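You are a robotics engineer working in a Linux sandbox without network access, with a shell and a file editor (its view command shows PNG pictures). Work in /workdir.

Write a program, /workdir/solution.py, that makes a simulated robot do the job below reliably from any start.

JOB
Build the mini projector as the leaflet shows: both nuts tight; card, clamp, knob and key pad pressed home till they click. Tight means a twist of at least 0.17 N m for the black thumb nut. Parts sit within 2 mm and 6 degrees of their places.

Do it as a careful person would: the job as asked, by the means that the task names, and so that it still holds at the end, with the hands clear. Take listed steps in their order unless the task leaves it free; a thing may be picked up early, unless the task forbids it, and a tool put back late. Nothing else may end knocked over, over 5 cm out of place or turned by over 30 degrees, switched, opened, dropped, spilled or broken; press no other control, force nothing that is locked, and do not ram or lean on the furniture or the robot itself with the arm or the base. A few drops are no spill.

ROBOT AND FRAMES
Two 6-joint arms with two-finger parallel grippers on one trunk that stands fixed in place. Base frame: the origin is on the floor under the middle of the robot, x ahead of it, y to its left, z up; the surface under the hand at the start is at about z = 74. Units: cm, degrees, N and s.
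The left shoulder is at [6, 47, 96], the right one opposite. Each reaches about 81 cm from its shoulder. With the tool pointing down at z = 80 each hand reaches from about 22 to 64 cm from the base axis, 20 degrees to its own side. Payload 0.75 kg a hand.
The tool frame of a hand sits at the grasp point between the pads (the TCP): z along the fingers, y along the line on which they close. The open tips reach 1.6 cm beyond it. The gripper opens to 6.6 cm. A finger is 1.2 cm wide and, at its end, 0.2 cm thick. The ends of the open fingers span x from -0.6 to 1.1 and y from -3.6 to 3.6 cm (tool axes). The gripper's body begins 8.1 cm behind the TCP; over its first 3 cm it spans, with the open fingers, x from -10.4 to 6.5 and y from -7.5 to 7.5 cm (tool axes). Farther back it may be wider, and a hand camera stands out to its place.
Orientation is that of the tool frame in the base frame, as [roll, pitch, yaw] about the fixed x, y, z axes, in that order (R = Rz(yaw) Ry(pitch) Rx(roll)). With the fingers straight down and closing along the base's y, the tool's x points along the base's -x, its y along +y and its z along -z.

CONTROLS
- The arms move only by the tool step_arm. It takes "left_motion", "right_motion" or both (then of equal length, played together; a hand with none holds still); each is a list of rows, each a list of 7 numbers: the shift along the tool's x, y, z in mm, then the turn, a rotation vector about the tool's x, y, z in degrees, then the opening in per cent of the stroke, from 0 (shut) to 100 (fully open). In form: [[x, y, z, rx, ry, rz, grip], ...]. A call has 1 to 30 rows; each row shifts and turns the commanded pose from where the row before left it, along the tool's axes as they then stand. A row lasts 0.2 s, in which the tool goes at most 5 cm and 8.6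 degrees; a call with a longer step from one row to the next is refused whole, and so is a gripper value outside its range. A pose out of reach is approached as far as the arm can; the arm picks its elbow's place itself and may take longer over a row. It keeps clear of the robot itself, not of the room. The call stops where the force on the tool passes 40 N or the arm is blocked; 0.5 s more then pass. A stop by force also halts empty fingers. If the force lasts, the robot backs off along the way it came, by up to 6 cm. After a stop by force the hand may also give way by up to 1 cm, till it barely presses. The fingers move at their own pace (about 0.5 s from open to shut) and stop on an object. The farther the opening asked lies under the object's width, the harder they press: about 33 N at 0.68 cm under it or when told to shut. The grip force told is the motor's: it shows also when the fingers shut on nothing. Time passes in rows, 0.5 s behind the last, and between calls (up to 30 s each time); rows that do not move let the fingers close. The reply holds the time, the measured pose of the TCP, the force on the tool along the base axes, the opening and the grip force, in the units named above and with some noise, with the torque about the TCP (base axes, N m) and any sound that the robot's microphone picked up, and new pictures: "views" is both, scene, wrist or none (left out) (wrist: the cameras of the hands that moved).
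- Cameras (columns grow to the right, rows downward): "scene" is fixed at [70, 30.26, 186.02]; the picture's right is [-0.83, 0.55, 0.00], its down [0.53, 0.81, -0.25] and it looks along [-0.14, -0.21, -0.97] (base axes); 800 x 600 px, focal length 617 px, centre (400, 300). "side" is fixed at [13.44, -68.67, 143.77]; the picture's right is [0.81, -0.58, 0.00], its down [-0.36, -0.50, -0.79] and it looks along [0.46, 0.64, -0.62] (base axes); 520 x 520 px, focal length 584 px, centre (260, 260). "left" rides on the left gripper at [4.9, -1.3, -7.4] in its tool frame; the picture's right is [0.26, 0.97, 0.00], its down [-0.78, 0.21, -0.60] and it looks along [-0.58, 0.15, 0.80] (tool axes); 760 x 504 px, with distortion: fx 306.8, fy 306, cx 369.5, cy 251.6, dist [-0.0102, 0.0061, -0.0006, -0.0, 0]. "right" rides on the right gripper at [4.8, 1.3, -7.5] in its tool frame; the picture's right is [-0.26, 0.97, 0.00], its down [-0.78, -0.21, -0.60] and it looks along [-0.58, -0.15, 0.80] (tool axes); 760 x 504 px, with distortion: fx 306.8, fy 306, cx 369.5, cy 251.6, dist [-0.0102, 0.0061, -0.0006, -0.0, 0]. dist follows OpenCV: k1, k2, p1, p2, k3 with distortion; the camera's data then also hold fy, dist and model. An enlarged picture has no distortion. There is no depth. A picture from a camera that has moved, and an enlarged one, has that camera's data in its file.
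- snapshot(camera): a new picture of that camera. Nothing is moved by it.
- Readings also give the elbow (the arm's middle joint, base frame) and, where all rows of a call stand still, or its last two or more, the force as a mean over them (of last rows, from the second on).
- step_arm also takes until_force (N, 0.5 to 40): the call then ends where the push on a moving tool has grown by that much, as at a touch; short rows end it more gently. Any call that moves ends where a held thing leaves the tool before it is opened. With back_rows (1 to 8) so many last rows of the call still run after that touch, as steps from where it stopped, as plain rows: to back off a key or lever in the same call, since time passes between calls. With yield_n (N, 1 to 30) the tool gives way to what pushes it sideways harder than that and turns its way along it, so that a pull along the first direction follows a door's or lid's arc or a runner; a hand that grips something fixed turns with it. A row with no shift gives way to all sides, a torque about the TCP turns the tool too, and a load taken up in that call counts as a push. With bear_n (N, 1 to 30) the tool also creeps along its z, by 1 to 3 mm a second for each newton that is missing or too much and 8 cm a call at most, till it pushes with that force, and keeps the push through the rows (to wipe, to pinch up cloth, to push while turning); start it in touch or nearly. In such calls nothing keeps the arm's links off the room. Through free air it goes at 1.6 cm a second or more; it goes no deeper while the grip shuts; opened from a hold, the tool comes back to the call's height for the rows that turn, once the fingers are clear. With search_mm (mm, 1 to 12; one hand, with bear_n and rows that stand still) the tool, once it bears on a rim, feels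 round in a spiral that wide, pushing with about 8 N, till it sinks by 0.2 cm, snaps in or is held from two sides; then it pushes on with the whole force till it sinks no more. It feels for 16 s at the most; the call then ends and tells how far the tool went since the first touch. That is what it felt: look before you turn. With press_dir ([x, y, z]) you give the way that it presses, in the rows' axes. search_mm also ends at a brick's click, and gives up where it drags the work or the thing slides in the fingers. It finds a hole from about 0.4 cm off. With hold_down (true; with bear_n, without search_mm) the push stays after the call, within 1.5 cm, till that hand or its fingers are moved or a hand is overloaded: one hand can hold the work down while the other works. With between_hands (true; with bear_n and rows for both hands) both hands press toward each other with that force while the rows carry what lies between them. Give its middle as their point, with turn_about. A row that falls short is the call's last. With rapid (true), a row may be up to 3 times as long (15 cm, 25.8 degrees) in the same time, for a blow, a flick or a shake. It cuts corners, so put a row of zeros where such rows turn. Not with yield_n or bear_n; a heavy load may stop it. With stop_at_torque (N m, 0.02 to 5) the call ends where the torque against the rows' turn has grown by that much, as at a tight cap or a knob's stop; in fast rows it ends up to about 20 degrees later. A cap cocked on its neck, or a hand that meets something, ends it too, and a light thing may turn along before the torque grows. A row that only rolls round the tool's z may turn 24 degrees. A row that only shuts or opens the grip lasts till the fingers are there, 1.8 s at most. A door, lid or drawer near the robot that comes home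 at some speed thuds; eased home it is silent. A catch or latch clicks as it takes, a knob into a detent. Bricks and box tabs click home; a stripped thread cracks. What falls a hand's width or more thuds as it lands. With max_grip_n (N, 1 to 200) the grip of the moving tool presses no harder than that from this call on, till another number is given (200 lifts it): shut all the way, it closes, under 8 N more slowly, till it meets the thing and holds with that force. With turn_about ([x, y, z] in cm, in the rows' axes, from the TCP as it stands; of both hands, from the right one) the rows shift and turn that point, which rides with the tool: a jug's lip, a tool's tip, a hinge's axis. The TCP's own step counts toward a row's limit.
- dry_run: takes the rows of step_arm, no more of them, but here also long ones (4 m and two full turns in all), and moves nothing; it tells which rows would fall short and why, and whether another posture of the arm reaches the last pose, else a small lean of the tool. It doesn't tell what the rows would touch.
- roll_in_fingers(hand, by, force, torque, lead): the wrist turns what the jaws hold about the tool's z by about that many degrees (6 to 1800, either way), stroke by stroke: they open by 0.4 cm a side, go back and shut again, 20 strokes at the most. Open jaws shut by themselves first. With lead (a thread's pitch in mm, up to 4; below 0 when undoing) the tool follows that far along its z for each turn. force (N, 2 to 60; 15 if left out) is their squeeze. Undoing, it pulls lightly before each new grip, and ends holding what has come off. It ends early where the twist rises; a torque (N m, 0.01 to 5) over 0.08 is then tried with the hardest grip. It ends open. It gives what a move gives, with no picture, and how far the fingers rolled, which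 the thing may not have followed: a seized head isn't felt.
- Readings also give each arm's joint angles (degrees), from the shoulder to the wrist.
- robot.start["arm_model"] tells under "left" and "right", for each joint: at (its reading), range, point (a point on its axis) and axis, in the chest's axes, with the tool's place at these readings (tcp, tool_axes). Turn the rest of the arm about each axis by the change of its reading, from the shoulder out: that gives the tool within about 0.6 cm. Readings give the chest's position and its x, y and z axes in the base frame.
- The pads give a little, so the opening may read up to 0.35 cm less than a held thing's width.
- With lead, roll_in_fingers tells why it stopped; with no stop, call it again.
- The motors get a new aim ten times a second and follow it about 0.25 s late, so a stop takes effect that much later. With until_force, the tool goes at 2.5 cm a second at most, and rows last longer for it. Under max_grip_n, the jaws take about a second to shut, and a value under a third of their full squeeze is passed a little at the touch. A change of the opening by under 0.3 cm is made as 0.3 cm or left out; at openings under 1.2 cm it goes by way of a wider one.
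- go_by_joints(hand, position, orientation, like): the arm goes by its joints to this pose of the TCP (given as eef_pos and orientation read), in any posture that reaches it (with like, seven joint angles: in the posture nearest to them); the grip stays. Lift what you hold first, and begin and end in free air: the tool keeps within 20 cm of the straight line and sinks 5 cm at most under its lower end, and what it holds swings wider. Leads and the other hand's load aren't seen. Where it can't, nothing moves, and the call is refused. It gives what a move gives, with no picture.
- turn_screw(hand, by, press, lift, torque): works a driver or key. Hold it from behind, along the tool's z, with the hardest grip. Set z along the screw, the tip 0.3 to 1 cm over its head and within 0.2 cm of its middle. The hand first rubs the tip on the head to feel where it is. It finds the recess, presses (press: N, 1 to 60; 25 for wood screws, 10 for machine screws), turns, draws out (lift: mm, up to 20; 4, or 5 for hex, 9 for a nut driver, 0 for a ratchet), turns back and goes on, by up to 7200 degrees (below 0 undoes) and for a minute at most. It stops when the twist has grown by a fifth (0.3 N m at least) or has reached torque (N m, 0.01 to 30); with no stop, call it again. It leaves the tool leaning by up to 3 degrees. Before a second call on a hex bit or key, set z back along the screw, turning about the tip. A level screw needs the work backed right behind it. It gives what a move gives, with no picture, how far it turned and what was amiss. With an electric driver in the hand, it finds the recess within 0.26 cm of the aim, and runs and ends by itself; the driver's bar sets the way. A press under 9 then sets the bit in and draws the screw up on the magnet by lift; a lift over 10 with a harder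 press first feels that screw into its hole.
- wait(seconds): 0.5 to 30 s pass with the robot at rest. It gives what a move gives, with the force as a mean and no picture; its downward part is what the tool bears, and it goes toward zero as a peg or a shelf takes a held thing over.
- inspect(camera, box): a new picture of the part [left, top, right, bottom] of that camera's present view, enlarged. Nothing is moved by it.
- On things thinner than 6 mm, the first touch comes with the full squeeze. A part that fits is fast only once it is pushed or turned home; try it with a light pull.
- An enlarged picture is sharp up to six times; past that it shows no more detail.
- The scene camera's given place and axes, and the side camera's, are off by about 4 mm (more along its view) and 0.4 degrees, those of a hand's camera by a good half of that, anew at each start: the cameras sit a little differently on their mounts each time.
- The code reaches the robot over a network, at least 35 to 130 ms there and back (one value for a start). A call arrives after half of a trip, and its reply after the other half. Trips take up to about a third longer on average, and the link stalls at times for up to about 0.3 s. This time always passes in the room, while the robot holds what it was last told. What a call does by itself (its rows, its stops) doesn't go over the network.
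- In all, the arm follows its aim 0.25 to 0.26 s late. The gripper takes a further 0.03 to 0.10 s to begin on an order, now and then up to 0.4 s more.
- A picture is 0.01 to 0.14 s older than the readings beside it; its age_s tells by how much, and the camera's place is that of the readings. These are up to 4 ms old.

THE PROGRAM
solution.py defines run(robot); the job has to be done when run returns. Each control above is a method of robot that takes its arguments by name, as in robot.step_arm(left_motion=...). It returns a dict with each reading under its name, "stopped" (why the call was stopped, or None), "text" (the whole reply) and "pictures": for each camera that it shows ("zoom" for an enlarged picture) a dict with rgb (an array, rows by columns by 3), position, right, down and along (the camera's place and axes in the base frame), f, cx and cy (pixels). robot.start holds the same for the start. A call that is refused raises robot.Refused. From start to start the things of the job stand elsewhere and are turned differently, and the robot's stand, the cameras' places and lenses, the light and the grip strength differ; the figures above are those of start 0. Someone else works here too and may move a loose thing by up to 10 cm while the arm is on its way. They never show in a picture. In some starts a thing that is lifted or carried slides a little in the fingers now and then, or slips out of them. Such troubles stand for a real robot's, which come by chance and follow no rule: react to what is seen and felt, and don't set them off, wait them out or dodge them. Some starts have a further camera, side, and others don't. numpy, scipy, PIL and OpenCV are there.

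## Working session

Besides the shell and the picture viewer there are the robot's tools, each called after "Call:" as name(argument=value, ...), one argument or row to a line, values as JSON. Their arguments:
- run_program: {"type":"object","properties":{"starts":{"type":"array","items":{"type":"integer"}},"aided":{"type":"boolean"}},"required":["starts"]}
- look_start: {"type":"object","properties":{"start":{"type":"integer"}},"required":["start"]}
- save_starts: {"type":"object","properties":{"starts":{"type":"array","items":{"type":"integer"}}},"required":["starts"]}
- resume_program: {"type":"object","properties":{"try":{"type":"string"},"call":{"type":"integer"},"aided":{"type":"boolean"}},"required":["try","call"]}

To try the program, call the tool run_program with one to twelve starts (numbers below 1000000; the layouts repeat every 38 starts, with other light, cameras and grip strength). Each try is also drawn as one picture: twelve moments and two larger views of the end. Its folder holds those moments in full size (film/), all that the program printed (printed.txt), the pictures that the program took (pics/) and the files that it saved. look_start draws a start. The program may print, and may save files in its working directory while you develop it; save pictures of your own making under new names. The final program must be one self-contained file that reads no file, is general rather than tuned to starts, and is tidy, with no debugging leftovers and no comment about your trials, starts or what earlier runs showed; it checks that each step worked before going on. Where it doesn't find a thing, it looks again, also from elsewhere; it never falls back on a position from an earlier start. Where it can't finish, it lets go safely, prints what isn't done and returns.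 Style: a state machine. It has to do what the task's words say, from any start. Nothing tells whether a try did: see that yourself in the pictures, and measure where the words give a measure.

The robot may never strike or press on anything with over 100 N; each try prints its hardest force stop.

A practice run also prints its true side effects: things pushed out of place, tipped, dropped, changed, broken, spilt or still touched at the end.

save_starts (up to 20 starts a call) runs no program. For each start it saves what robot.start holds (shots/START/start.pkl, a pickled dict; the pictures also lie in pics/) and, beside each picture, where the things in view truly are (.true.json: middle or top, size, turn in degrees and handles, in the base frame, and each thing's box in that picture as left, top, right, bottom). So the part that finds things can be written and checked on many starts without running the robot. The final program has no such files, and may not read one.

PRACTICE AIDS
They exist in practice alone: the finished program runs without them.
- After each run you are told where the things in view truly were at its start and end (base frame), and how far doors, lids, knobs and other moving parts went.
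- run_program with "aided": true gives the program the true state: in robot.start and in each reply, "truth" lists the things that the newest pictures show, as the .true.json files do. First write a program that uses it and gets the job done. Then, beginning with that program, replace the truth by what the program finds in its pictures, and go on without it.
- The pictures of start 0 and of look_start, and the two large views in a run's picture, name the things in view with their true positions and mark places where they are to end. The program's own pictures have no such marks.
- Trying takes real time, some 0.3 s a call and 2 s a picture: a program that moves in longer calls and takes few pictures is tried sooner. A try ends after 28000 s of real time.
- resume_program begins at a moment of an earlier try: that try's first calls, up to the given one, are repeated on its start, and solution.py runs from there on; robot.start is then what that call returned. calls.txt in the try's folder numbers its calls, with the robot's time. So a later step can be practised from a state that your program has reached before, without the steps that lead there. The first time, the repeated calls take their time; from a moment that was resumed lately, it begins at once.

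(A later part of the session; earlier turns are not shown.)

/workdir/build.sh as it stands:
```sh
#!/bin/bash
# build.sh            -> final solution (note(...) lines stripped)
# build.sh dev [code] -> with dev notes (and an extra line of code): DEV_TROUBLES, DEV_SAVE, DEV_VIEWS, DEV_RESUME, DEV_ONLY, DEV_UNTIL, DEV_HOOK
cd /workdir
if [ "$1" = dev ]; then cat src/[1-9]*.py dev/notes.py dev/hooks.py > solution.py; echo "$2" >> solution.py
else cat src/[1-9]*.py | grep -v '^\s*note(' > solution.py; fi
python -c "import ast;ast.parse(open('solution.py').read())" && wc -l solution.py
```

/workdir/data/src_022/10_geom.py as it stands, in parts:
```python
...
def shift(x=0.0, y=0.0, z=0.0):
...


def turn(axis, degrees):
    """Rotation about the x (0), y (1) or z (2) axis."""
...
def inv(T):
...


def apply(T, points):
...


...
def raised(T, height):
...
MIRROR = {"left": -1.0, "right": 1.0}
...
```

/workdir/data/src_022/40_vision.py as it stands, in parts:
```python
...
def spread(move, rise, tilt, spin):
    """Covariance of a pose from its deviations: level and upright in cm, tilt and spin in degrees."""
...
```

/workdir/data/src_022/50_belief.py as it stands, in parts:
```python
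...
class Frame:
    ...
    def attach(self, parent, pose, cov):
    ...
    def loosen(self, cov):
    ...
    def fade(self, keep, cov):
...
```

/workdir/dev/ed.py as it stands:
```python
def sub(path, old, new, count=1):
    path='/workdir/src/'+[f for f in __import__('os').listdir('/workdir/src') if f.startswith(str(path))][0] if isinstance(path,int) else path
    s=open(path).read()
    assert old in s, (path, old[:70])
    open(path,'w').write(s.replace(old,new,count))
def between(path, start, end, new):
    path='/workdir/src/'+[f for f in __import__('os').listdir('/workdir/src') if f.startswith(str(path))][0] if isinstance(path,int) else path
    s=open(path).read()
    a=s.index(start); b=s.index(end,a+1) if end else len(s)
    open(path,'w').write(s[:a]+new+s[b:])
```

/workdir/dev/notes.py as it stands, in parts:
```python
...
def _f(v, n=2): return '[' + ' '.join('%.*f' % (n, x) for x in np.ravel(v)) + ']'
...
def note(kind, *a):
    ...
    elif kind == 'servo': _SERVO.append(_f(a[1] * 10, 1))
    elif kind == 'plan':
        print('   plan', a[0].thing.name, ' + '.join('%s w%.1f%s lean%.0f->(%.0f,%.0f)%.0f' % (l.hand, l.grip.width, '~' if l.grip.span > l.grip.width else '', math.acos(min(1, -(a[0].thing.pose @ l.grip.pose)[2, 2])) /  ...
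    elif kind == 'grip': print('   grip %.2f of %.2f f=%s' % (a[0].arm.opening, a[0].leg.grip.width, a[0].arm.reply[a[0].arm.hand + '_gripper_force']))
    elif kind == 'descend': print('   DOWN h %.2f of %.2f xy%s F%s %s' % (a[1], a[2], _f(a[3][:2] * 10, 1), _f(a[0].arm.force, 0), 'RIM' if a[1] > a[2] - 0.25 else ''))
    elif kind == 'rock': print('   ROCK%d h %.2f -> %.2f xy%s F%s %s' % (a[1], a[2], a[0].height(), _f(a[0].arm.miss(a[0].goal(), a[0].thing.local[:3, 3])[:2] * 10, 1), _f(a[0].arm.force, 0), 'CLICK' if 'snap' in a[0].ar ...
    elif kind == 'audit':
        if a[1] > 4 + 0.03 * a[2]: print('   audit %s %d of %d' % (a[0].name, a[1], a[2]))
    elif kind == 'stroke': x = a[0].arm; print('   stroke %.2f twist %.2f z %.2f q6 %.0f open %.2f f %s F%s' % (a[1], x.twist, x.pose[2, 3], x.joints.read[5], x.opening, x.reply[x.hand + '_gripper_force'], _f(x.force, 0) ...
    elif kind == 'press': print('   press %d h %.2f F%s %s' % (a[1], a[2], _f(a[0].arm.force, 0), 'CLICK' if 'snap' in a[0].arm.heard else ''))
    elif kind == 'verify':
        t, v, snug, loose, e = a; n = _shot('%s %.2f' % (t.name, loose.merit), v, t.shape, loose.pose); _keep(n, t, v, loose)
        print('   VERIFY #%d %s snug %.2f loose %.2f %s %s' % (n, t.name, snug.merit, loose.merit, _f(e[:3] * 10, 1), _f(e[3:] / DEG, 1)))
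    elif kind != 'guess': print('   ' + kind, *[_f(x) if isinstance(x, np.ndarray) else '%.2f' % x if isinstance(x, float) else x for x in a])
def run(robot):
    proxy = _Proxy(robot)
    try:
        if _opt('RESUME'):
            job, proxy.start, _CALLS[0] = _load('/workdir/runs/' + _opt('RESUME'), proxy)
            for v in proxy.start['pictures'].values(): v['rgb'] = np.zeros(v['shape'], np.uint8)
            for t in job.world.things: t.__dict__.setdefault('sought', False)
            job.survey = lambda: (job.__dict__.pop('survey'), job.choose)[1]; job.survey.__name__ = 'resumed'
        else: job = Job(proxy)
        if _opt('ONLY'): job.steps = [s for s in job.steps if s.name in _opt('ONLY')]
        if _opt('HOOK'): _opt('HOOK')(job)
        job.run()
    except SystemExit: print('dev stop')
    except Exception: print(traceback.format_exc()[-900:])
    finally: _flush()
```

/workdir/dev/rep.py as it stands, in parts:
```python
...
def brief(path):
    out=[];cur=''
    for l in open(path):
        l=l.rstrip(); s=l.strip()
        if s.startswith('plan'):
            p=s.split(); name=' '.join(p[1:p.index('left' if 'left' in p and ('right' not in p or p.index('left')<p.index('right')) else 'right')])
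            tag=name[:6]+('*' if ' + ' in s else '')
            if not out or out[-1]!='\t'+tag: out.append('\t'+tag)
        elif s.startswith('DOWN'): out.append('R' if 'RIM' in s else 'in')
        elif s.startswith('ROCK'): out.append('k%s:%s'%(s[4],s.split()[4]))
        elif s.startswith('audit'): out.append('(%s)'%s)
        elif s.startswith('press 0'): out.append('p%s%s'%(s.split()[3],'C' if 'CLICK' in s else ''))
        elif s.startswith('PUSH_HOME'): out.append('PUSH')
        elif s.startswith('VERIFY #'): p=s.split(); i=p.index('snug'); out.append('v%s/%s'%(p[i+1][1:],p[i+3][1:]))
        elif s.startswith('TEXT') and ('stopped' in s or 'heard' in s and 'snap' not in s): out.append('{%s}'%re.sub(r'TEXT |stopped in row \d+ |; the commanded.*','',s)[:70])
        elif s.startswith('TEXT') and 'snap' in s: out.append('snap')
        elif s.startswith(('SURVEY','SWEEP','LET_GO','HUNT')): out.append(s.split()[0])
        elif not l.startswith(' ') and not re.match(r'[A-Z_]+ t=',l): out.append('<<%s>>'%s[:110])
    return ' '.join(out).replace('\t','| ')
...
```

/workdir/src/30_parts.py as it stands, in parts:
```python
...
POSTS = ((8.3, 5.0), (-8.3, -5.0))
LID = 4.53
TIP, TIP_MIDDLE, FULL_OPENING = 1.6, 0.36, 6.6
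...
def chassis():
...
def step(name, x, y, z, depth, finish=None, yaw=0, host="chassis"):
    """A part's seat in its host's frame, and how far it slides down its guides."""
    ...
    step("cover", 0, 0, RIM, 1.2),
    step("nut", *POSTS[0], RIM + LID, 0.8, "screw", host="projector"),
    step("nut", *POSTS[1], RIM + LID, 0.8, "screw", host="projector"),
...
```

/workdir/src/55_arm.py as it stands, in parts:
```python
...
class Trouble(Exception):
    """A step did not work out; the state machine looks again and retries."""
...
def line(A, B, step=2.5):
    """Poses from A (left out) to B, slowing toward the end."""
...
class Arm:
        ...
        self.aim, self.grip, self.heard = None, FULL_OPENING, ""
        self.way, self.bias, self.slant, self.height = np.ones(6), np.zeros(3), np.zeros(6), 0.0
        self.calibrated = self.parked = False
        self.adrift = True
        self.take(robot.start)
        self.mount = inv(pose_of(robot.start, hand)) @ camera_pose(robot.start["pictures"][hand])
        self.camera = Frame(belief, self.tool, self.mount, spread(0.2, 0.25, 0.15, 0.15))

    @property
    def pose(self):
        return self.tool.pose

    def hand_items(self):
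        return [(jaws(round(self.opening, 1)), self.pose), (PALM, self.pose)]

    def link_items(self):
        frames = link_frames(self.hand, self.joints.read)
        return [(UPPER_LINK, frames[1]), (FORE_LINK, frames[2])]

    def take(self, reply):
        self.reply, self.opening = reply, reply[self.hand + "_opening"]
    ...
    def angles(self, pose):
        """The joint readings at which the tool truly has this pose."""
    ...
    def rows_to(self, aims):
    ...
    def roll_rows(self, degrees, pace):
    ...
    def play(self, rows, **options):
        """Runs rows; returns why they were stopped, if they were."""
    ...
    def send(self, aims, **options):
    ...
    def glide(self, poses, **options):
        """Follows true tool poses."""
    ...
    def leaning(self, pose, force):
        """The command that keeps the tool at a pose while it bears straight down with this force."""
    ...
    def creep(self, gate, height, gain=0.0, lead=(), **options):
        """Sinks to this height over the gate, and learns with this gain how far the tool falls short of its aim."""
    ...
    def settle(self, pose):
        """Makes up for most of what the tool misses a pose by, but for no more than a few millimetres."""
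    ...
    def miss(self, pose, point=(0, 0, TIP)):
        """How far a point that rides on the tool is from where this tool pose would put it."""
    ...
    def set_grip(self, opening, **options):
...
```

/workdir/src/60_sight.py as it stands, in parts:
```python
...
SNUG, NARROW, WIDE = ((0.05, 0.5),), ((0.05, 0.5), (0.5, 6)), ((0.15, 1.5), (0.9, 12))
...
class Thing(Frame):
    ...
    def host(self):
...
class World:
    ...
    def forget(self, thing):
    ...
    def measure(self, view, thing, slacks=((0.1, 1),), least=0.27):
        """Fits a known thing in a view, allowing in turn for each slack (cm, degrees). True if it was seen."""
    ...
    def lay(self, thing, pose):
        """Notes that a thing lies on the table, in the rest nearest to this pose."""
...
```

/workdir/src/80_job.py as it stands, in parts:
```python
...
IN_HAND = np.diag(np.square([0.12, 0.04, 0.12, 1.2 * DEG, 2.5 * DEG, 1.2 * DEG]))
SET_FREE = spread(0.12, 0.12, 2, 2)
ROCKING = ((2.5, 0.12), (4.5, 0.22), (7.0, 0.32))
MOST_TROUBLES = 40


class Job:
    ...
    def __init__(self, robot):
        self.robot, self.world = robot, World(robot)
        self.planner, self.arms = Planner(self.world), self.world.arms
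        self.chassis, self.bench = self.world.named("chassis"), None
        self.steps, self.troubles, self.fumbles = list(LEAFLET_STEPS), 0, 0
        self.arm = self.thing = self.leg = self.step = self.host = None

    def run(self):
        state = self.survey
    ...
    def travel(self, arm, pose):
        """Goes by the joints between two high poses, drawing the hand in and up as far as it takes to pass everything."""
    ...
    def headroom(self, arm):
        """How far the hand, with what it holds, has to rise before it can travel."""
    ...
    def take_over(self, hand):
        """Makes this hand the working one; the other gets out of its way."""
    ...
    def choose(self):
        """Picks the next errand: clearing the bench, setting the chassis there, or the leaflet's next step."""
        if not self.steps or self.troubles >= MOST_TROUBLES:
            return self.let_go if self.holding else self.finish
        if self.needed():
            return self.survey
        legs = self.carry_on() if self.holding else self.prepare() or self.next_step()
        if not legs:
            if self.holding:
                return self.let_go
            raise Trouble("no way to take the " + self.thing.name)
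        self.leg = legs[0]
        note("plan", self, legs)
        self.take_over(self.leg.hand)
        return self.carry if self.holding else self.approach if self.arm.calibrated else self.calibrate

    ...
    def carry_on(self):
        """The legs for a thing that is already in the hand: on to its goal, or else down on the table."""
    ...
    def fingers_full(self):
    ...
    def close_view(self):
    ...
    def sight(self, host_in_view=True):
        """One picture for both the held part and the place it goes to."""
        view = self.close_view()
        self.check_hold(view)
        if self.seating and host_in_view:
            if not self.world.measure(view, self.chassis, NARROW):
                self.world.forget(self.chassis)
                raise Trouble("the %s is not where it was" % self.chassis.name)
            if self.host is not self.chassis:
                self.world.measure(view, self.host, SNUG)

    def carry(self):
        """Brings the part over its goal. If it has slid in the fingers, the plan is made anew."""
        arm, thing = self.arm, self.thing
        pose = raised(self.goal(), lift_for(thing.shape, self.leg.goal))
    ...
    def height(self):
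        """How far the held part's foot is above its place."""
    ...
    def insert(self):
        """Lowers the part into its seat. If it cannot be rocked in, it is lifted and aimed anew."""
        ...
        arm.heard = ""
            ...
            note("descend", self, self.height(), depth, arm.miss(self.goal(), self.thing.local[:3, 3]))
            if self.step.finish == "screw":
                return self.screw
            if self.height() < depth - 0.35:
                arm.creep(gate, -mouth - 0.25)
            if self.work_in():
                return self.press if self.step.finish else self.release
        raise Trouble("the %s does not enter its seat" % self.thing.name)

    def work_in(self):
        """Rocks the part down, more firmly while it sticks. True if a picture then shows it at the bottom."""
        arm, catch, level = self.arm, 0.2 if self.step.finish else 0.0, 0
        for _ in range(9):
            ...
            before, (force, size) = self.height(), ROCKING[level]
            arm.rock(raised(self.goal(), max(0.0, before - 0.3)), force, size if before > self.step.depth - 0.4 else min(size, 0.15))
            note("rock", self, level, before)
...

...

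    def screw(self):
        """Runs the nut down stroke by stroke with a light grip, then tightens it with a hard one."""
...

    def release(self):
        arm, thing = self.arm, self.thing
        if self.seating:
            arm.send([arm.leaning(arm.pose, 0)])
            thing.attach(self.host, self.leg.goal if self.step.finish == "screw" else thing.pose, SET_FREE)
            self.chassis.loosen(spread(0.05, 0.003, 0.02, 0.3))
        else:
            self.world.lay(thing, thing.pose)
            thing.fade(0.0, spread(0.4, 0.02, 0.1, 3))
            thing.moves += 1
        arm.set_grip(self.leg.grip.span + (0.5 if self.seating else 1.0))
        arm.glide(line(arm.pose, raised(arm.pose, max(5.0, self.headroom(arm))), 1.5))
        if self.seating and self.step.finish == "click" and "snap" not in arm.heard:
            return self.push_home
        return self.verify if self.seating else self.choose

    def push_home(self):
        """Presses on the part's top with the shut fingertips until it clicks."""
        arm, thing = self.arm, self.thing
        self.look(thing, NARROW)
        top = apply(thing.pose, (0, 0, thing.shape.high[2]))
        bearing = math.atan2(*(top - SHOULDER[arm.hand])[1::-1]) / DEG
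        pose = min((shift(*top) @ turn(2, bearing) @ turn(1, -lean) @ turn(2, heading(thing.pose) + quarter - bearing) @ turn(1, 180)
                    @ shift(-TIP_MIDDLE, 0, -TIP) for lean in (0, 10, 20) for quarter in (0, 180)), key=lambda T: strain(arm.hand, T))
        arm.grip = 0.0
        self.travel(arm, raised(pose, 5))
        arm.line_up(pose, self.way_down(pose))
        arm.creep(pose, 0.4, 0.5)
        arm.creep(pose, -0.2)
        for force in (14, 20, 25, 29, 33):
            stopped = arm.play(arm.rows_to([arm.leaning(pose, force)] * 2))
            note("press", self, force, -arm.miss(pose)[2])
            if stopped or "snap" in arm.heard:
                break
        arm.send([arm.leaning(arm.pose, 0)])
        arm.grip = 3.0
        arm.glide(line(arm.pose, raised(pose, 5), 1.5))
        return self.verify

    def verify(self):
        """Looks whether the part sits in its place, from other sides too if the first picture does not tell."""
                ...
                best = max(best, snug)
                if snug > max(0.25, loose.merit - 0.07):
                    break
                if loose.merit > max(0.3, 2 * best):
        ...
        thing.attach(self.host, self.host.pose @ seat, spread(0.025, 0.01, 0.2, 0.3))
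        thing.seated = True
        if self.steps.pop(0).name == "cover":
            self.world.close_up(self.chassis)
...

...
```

```bash
cd /workdir/dev; cat > /tmp/e4.py <<'EOF'
from ed import *
sub(30,"LID = 4.53","LID = 4.5")
sub(30,'RIM + LID, 0.8, "screw"','RIM + LID, 1.0, "screw"',2)
sub(80,'''MOST_TROUBLES = 40
''','''CATCH = {None: 0.0, "click": 0.2, "screw": 0.55}
STROKE, TIGHT = 160.0, 0.17
MOST_TROUBLES = 40
''')
sub(80,'''            if self.step.finish == "screw":
                return self.screw
            if self.height() < depth - 0.35:
                arm.creep(gate, -mouth - 0.25)
            if self.work_in():
                return self.press if self.step.finish else self.release
''','''            if self.height() < depth - 0.35 and self.step.finish != "screw":
                arm.creep(gate, -mouth - 0.25)
            if self.work_in():
                return self.press if self.step.finish == "click" else self.release
''')
sub(80,"self.arm, 0.2 if self.step.finish else 0.0, 0","self.arm, CATCH[self.step.finish], 0")
sub(80,"max(0.0, before - 0.3)), force","max(catch, before - 0.3)), force")
between(80,'    def screw(self):','    def push_home(self):','''    def release(self):
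        arm, thing = self.arm, self.thing
        if self.seating:
            arm.send([arm.leaning(arm.pose, 0)])
            thing.attach(self.host, thing.pose, SET_FREE)
            self.chassis.loosen(NUDGED)
        else:
            self.world.lay(thing, thing.pose)
            thing.fade(0.0, spread(0.4, 0.02, 0.1, 3))
            thing.moves += 1
        if self.seating and self.step.finish == "screw":
            self.turned = 0.0
            return self.screw
        self.withdraw(self.leg.grip.span + (0.5 if self.seating else 1.0))
        if self.seating and self.step.finish == "click" and "snap" not in arm.heard:
            return self.push_home
        return self.verify if self.seating else self.choose

    def withdraw(self, opening):
        arm = self.arm
        arm.set_grip(opening)
        arm.glide(line(arm.pose, raised(arm.pose, max(5.0, self.headroom(arm))), 1.5))

    def round_nut(self):
        """The tool pose with the fingers round the nut on its stud, and the wrist at the start of a stroke."""
        pose = shift(*apply(self.host.pose, self.step.seat[:3, 3])) @ turn(0, 180) @ shift(z=-TIP - 0.55)
        return pose @ turn(2, -STROKE - MIRROR[self.arm.hand] * self.arm.angles(pose)[5]) @ shift(-0.1)

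    def regrip(self):
        """Opens the fingers, winds the wrist back, looks where the stud is now and takes the nut anew."""
        arm = self.arm
        arm.set_grip(3.8)
        if arm.miss(self.round_nut())[2] < -2:
            self.travel(arm, raised(self.round_nut(), 6))
            self.sight_work(self.close_view())
            arm.glide(line(arm.pose, self.round_nut(), 1.0))
        else:
            arm.play(arm.roll_rows(-STROKE - arm.roll, 24))
        self.chassis.loosen(NUDGED * 9)
        self.sight_work(self.close_view())
        pose = self.round_nut()
        arm.glide([pose] * 2)
        for _ in range(3):
            if np.linalg.norm(arm.miss(pose)) > 0.13:
                arm.settle(pose)
        arm.set_grip(0)
        if not self.leg.grip.width - 0.45 < arm.opening < self.leg.grip.width + 0.25:
            self.turned = None
            self.world.forget(self.thing)
            raise Trouble("the nut is not on its stud")

    def screw(self):
        """Runs the nut down stroke by stroke till the twist stops the wrist, then makes sure of that twist."""
        arm, limit = self.arm, TIGHT + 0.05
        for _ in range(14):
            self.regrip()
            stopped = arm.play(arm.roll_rows(2 * STROKE, 24 if self.turned < 1400 else 9), stop_at_torque=limit)
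            self.turned += arm.roll + STROKE
            note("stroke", self, self.turned, stopped)
            for _ in range(4 if stopped and self.fingers_full() else 0):
                arm.play(arm.roll_rows(2.5, 1.25) + arm.rows_to([arm.aim] * 2))
                note("stroke", self, self.turned, "")
                if arm.twist > limit + 0.03:
                    self.withdraw(3.8)
                    return self.verify
            if stopped and self.turned > 1800:
                limit = max(TIGHT, limit - 0.02)
        raise Trouble("the nut does not get tight")

''')
sub(80,'''        if self.seating and host_in_view:
            if not self.world.measure(view, self.chassis, NARROW):
                self.world.forget(self.chassis)
                raise Trouble("the %s is not where it was" % self.chassis.name)
            if self.host is not self.chassis:
                self.world.measure(view, self.host, SNUG)
''','''        if self.seating and host_in_view:
            self.sight_work(view)

    def sight_work(self, view):
        if not self.world.measure(view, self.chassis, NARROW):
            self.world.forget(self.chassis)
            raise Trouble("the %s is not where it was" % self.chassis.name)
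        if self.host is not self.chassis:
            self.world.measure(view, self.host, SNUG)
''')
sub(80,'''SET_FREE = spread(0.12, 0.12, 2, 2)
''','''SET_FREE, NUDGED = spread(0.12, 0.12, 2, 2), spread(0.07, 0.003, 0.02, 0.4)
''')
sub(80,"self.step = self.host = None\n\n    def run","self.step = self.host = self.turned = None\n\n    def run")
sub(80,'''        legs = self.carry_on() if self.holding''','''        if self.turned is not None:
            self.take_over(self.leg.hand)
            return self.screw
        legs = self.carry_on() if self.holding''')
sub(80,'''                if snug > max(0.25, loose.merit - 0.07):
                    break''','''                if snug > max(0.25, loose.merit - 0.07) or (self.turned or 0) > 1400:
                    best = 1.0
                    break''')
sub(80,'''        thing.seated = True
''','''        thing.seated, self.turned = True, None
''')
sub(55,'''    def hand_items(self):''','''    @property
    def roll(self):
        return MIRROR[self.hand] * self.joints.read[5]

    def hand_items(self):''')
sub('notes.py',"            job.survey = lambda","            job.__dict__.setdefault('turned', None)\n            job.survey = lambda")
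sub('notes.py',"_f(x.force, 0)), (a[2] or '')[:60])","_f(x.force, 0)), _f(apply(inv(x.pose) @ a[0].host.pose, a[0].step.seat[:3, 3])), (a[2] or '')[30:70])")
sub('rep.py',"        elif s.startswith('audit')","        elif s.startswith('stroke'): p=s.split(); out.append('%d/%s'%(float(p[1]),p[3]))\n        elif s.startswith('audit')")
sub('rep.py',"('stopped' in s or","('stopped' in s and 'torque grew' not in s or")
open('hooks.py','w').write('')
EOF
PYTHONPATH=. python3 /tmp/e4.py; cd ..; ./build.sh dev "DEV_TROUBLES=16; DEV_SAVE=1; DEV_VIEWS=1; DEV_RESUME='023_start3/s416.pkl'"
```

```text
2443 solution.py
```

Call:
resume_program(
  try="023_start3",
  call=416,
  aided=true,
)

```text
start 3: the program ran to its end; ended at 1218 s after 377 calls; force stops 0; side effects: none; picture: runs/029_start3/film.png
truly, at the start (base frame, cm): projector chassis middle [40.0, 13.0, 77.5], turned -90.0 degrees; finned lamp block middle [30.2, 39.0, 76.2], turned 110.0 degrees; reflector funnel middle [51.9, 22.8, 76.2], turned -88.0 degrees; grooved lens plate middle [47.2, 46.4, 76.8], turned -90.0 degrees; orange heat filter middle [47.1, 38.4, 76.8], turned -90.0 degrees; blue picture panel middle [47.2, 50.4, 76.8], turned -90.0 degrees; grooved lens plate middle [47.1, 34.4, 76.8], turned -90.0 degrees; green framed mirror middle [47.1, 42.4, 76.8], turned -90.0 degrees; cooling fan middle [55.9, 45.1, 76.0], turned -89.0 degrees; green main board middle [31.3, 30.4, 75.0], turned 98.0 degrees; speaker middle [28.3, 18.0, 75.1], turned -9.0 degrees; projector lens middle [52.9, 12.0, 75.8], turned -76.0 degrees; white projector cover middle [47.3, -21.4, 77.4], turned 151.0 degrees; red driver card middle [24.7, 30.6, 75.8], turned -110.0 degrees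; yellow lens clamp middle [25.0, 9.2, 74.6], turned -76.0 degrees; black thumb nut middle [50.9, -2.2, 74.6], turned -64.0 degrees
truly, at the end (base frame, cm): projector chassis middle [32.5, 6.9, 77.5], turned -162.0 degrees; finned lamp block middle [40.6, 7.0, 77.0], turned -162.0 degrees; reflector funnel middle [37.8, 6.1, 77.0], turned -162.0 degrees; grooved lens plate middle [35.6, 5.4, 77.0], turned -162.0 degrees; orange heat filter middle [34.2, 4.9, 77.0], turned -162.0 degrees; blue picture panel middle [32.9, 4.5, 77.0], turned -162.0 degrees; grooved lens plate middle [31.6, 4.0, 77.0], turned -162.0 degrees; green framed mirror middle [27.8, 2.8, 77.0], turned -116.0 degrees; cooling fan middle [37.8, 12.1, 76.8], turned 18.0 degrees; speaker middle [30.2, 9.8, 75.9], turned 18.0 degrees; projector lens middle [25.6, 9.5, 77.4], turned -162.0 degrees; white projector cover middle [32.5, 6.9, 79.0], turned -162.0 degrees; red driver card middle [34.9, 10.2, 76.8], turned 18.0 degrees; yellow lens clamp middle [26.4, 7.0, 77.2], turned -162.0 degrees; black thumb nut middle [38.9, 14.3, 80.6], turned 3.0 degrees; black thumb nut middle [26.2, -0.5, 80.6], turned -64.0 degrees
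```

```bash
cd /workdir; python3 dev/rep.py 029; grep -E "stroke|press|ROCK|DOWN|TRUTH|audit" runs/029_start3/log.txt | cut -c1-150
```

```text
029_start3 | clamp R k0:0.18 p-0.03 PUSH snap v.53/.50 | cover in v.69/.70 | nut <<grasp: the nut has moved>> | nut <<approach: the nut is not where it was>> | nut R k0:0.47 319/0.00 638/0.04 957/0.07 1276/0.04 1595/0.06 1915/0.07 2171/-0.19 2171/0.17 2171/0.19 2171/0.13 2171/0.05 2175/-0.28 2175/0.17 2175/0.20 2175/0.31 v.47/.44 | nut* | nut in k0:0.48 318/0.04 638/0.02 957/0.03 1277/0.00 1596/0.02 1916/0.03 2159/-0.31 2159/0.24 2159/0.26 v.59/.57 | keypad* | keypad in snap p-0.10C v.72/.72 | knob in snap p-0.10C v.63/.63 <<the projector is built>> 

   DOWN h 0.80 of 0.90 xy[1.3 -2.1] F[-4 6 11] RIM
   ROCK0 h 0.80 -> 0.18 xy[0.3 -0.1] F[2 -2 1] 
   press 10 h 0.18 F[2 -2 1] 
   press 15 h -0.01 F[2 -3 17] 
   press 20 h -0.02 F[3 -5 20] 
   press 0 h -0.03 F[3 -4 25] 
   TRUTH c443 yellow lens clamp [48.6 19.8 76.4] -> [28.2 7.0 77.3] tilt 0 yaw -167.0
   press 14 h 0.02 F[3 -1 19] 
   press 20 h -0.12 F[3 -1 26] CLICK
   DOWN h 0.77 of 1.20 xy[0.4 -0.1] F[1 1 -1] 
   TRUTH c481 white projector cover [47.3 -21.4 77.4] -> [34.3 6.3 79.0] tilt 0 yaw -167.0
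   DOWN h 0.88 of 1.00 xy[0.2 -1.1] F[0 -1 4] RIM
   ROCK0 h 0.88 -> 0.47 xy[-0.2 -0.1] F[1 3 3] 
   stroke 319.48 twist 0.00 z 81.81 q6 159 open 2.05 f 33.0 F[-1 -5 8] [0.58 0.07 1.70] 
   stroke 638.22 twist 0.04 z 82.27 q6 159 open 2.08 f 33.5 F[1 4 -0] [0.09 -0.02 2.17] 
   stroke 957.45 twist 0.07 z 82.22 q6 159 open 2.05 f 32.9 F[0 -2 4] [0.14 -0.02 2.13] 
   stroke 1276.61 twist 0.04 z 82.12 q6 159 open 2.08 f 33.3 F[1 -1 4] [0.01 0.15 2.02] 
   stroke 1595.93 twist 0.06 z 82.19 q6 159 open 2.08 f 33.1 F[0 1 0] [0.17 0.32 2.10] 
   stroke 1915.20 twist 0.07 z 82.25 q6 159 open 2.05 f 33.0 F[0 -1 0] [0.14 0.27 2.16] 
   stroke 2171.24 twist -0.19 z 82.22 q6 96 open 2.08 f 32.6 F[0 0 1] [0.01 0.01 2.13] : the torque grew by the amount asked; t
   stroke 2171.24 twist 0.17 z 82.22 q6 97 open 2.08 f 32.3 F[0 0 0] [0.01 0.01 2.13] 
   stroke 2171.24 twist 0.19 z 82.22 q6 100 open 2.08 f 32.6 F[0 -0 1] [0.02 0.02 2.13] 
   stroke 2171.24 twist 0.13 z 82.22 q6 102 open 2.05 f 32.8 F[0 0 0] [0.02 0.02 2.13] 
   stroke 2171.24 twist 0.05 z 82.22 q6 105 open 2.05 f 33.5 F[-0 0 0] [0.02 0.02 2.13] 
   stroke 2175.97 twist -0.28 z 82.17 q6 -155 open 2.05 f 33.1 F[1 1 1] [0.13 0.01 2.08]  the torque grew by the amount asked; th
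   stroke 2175.97 twist 0.17 z 82.17 q6 -155 open 2.05 f 33.0 F[1 1 0] [0.13 0.01 2.08] 
   stroke 2175.97 twist 0.20 z 82.17 q6 -152 open 2.05 f 32.2 F[0 0 -0] [0.14 0.02 2.08] 
   stroke 2175.97 twist 0.31 z 82.17 q6 -150 open 2.05 f 33.0 F[-0 -0 1] [0.14 0.01 2.08] 
SET_DOWN t=896 cpu=7 c599
   TRUTH c609 black thumb nut [50.9 -2.2 74.6] -> [28.0 -8.0 74.6] tilt 0 yaw 59.0
SET_DOWN t=936 cpu=8 c619
   TRUTH c626 black thumb nut [28.0 -8.0 74.6] -> [28.0 20.2 74.6] tilt 0 yaw 30.0
   DOWN h 0.71 of 1.00 xy[-0.3 0.2] F[0 -1 1] 
   ROCK0 h 0.71 -> 0.48 xy[-0.3 -0.3] F[2 -3 6] 
   TRUTH c646 black thumb nut [28.0 20.2 74.6] -> [40.7 12.7 81.2] tilt 0 yaw 9.0
   stroke 318.98 twist 0.04 z 81.75 q6 -159 open 2.01 f 33.3 F[-3 3 7] [0.62 0.13 1.72] 
   stroke 638.32 twist 0.02 z 82.07 q6 -159 open 2.08 f 33.2 F[-2 2 4] [0.02 0.02 2.06] 
   stroke 957.64 twist 0.03 z 82.14 q6 -159 open 2.05 f 33.2 F[0 -1 0] [0.41 0.14 2.13] 
   stroke 1277.42 twist 0.00 z 82.17 q6 -160 open 2.05 f 32.6 F[-0 -1 -0] [0.34 0.14 2.17] 
   stroke 1596.48 twist 0.02 z 82.11 q6 -159 open 2.08 f 32.1 F[-0 0 0] [0.36 0.08 2.11] 
   stroke 1916.07 twist 0.03 z 82.16 q6 -160 open 2.05 f 33.0 F[-1 -1 0] [0.47 0.10 2.16] 
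   stroke 2159.50 twist -0.31 z 82.12 q6 -83 open 2.05 f 32.9 F[0 -1 0] [0.21 0.52 2.13]  the torque grew by the amount asked; th
   stroke 2159.50 twist 0.24 z 82.11 q6 -84 open 2.05 f 33.1 F[-1 0 3] [0.21 0.50 2.12] 
   stroke 2159.50 twist 0.26 z 82.11 q6 -87 open 2.05 f 33.1 F[-1 0 2] [0.23 0.50 2.12] 
   TRUTH c699 cooling fan [38.2 11.8 76.8] -> [37.8 12.1 76.8] tilt 0 yaw 18.0
   TRUTH c699 black thumb nut [39.4 13.9 80.7] -> [38.9 14.3 80.6] tilt 0 yaw 3.0
SET_DOWN t=1093 cpu=10 c715
SET_DOWN t=1132 cpu=11 c735
   DOWN h 0.14 of 0.50 xy[-0.1 0.3] F[1 0 2] 
   press 10 h 0.04 F[-0 1 5] 
   press 15 h -0.10 F[4 -3 15] CLICK
   press 0 h -0.10 F[4 -3 15] CLICK
   DOWN h 0.42 of 0.90 xy[0.1 -0.6] F[-1 -2 1] 
   press 10 h 0.04 F[-2 -7 5] 
   press 15 h -0.00 F[0 1 16] 
   press 20 h -0.10 F[2 6 20] CLICK
   press 0 h -0.10 F[2 6 20] CLICK
```

```bash
cd /workdir; ls; wc -l src/*
```

```text
build.sh
data
dev
pics
runs
shots
solution.py
src
start0
     4 src/05_note.py
   168 src/10_geom.py
   108 src/20_shape.py
   278 src/30_parts.py
   274 src/40_vision.py
    73 src/45_match.py
    83 src/50_belief.py
   205 src/55_arm.py
   299 src/60_sight.py
   266 src/70_plan.py
   571 src/80_job.py
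  2329 total
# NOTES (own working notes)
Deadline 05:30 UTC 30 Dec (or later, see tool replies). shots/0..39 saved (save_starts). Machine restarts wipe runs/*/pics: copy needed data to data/
```

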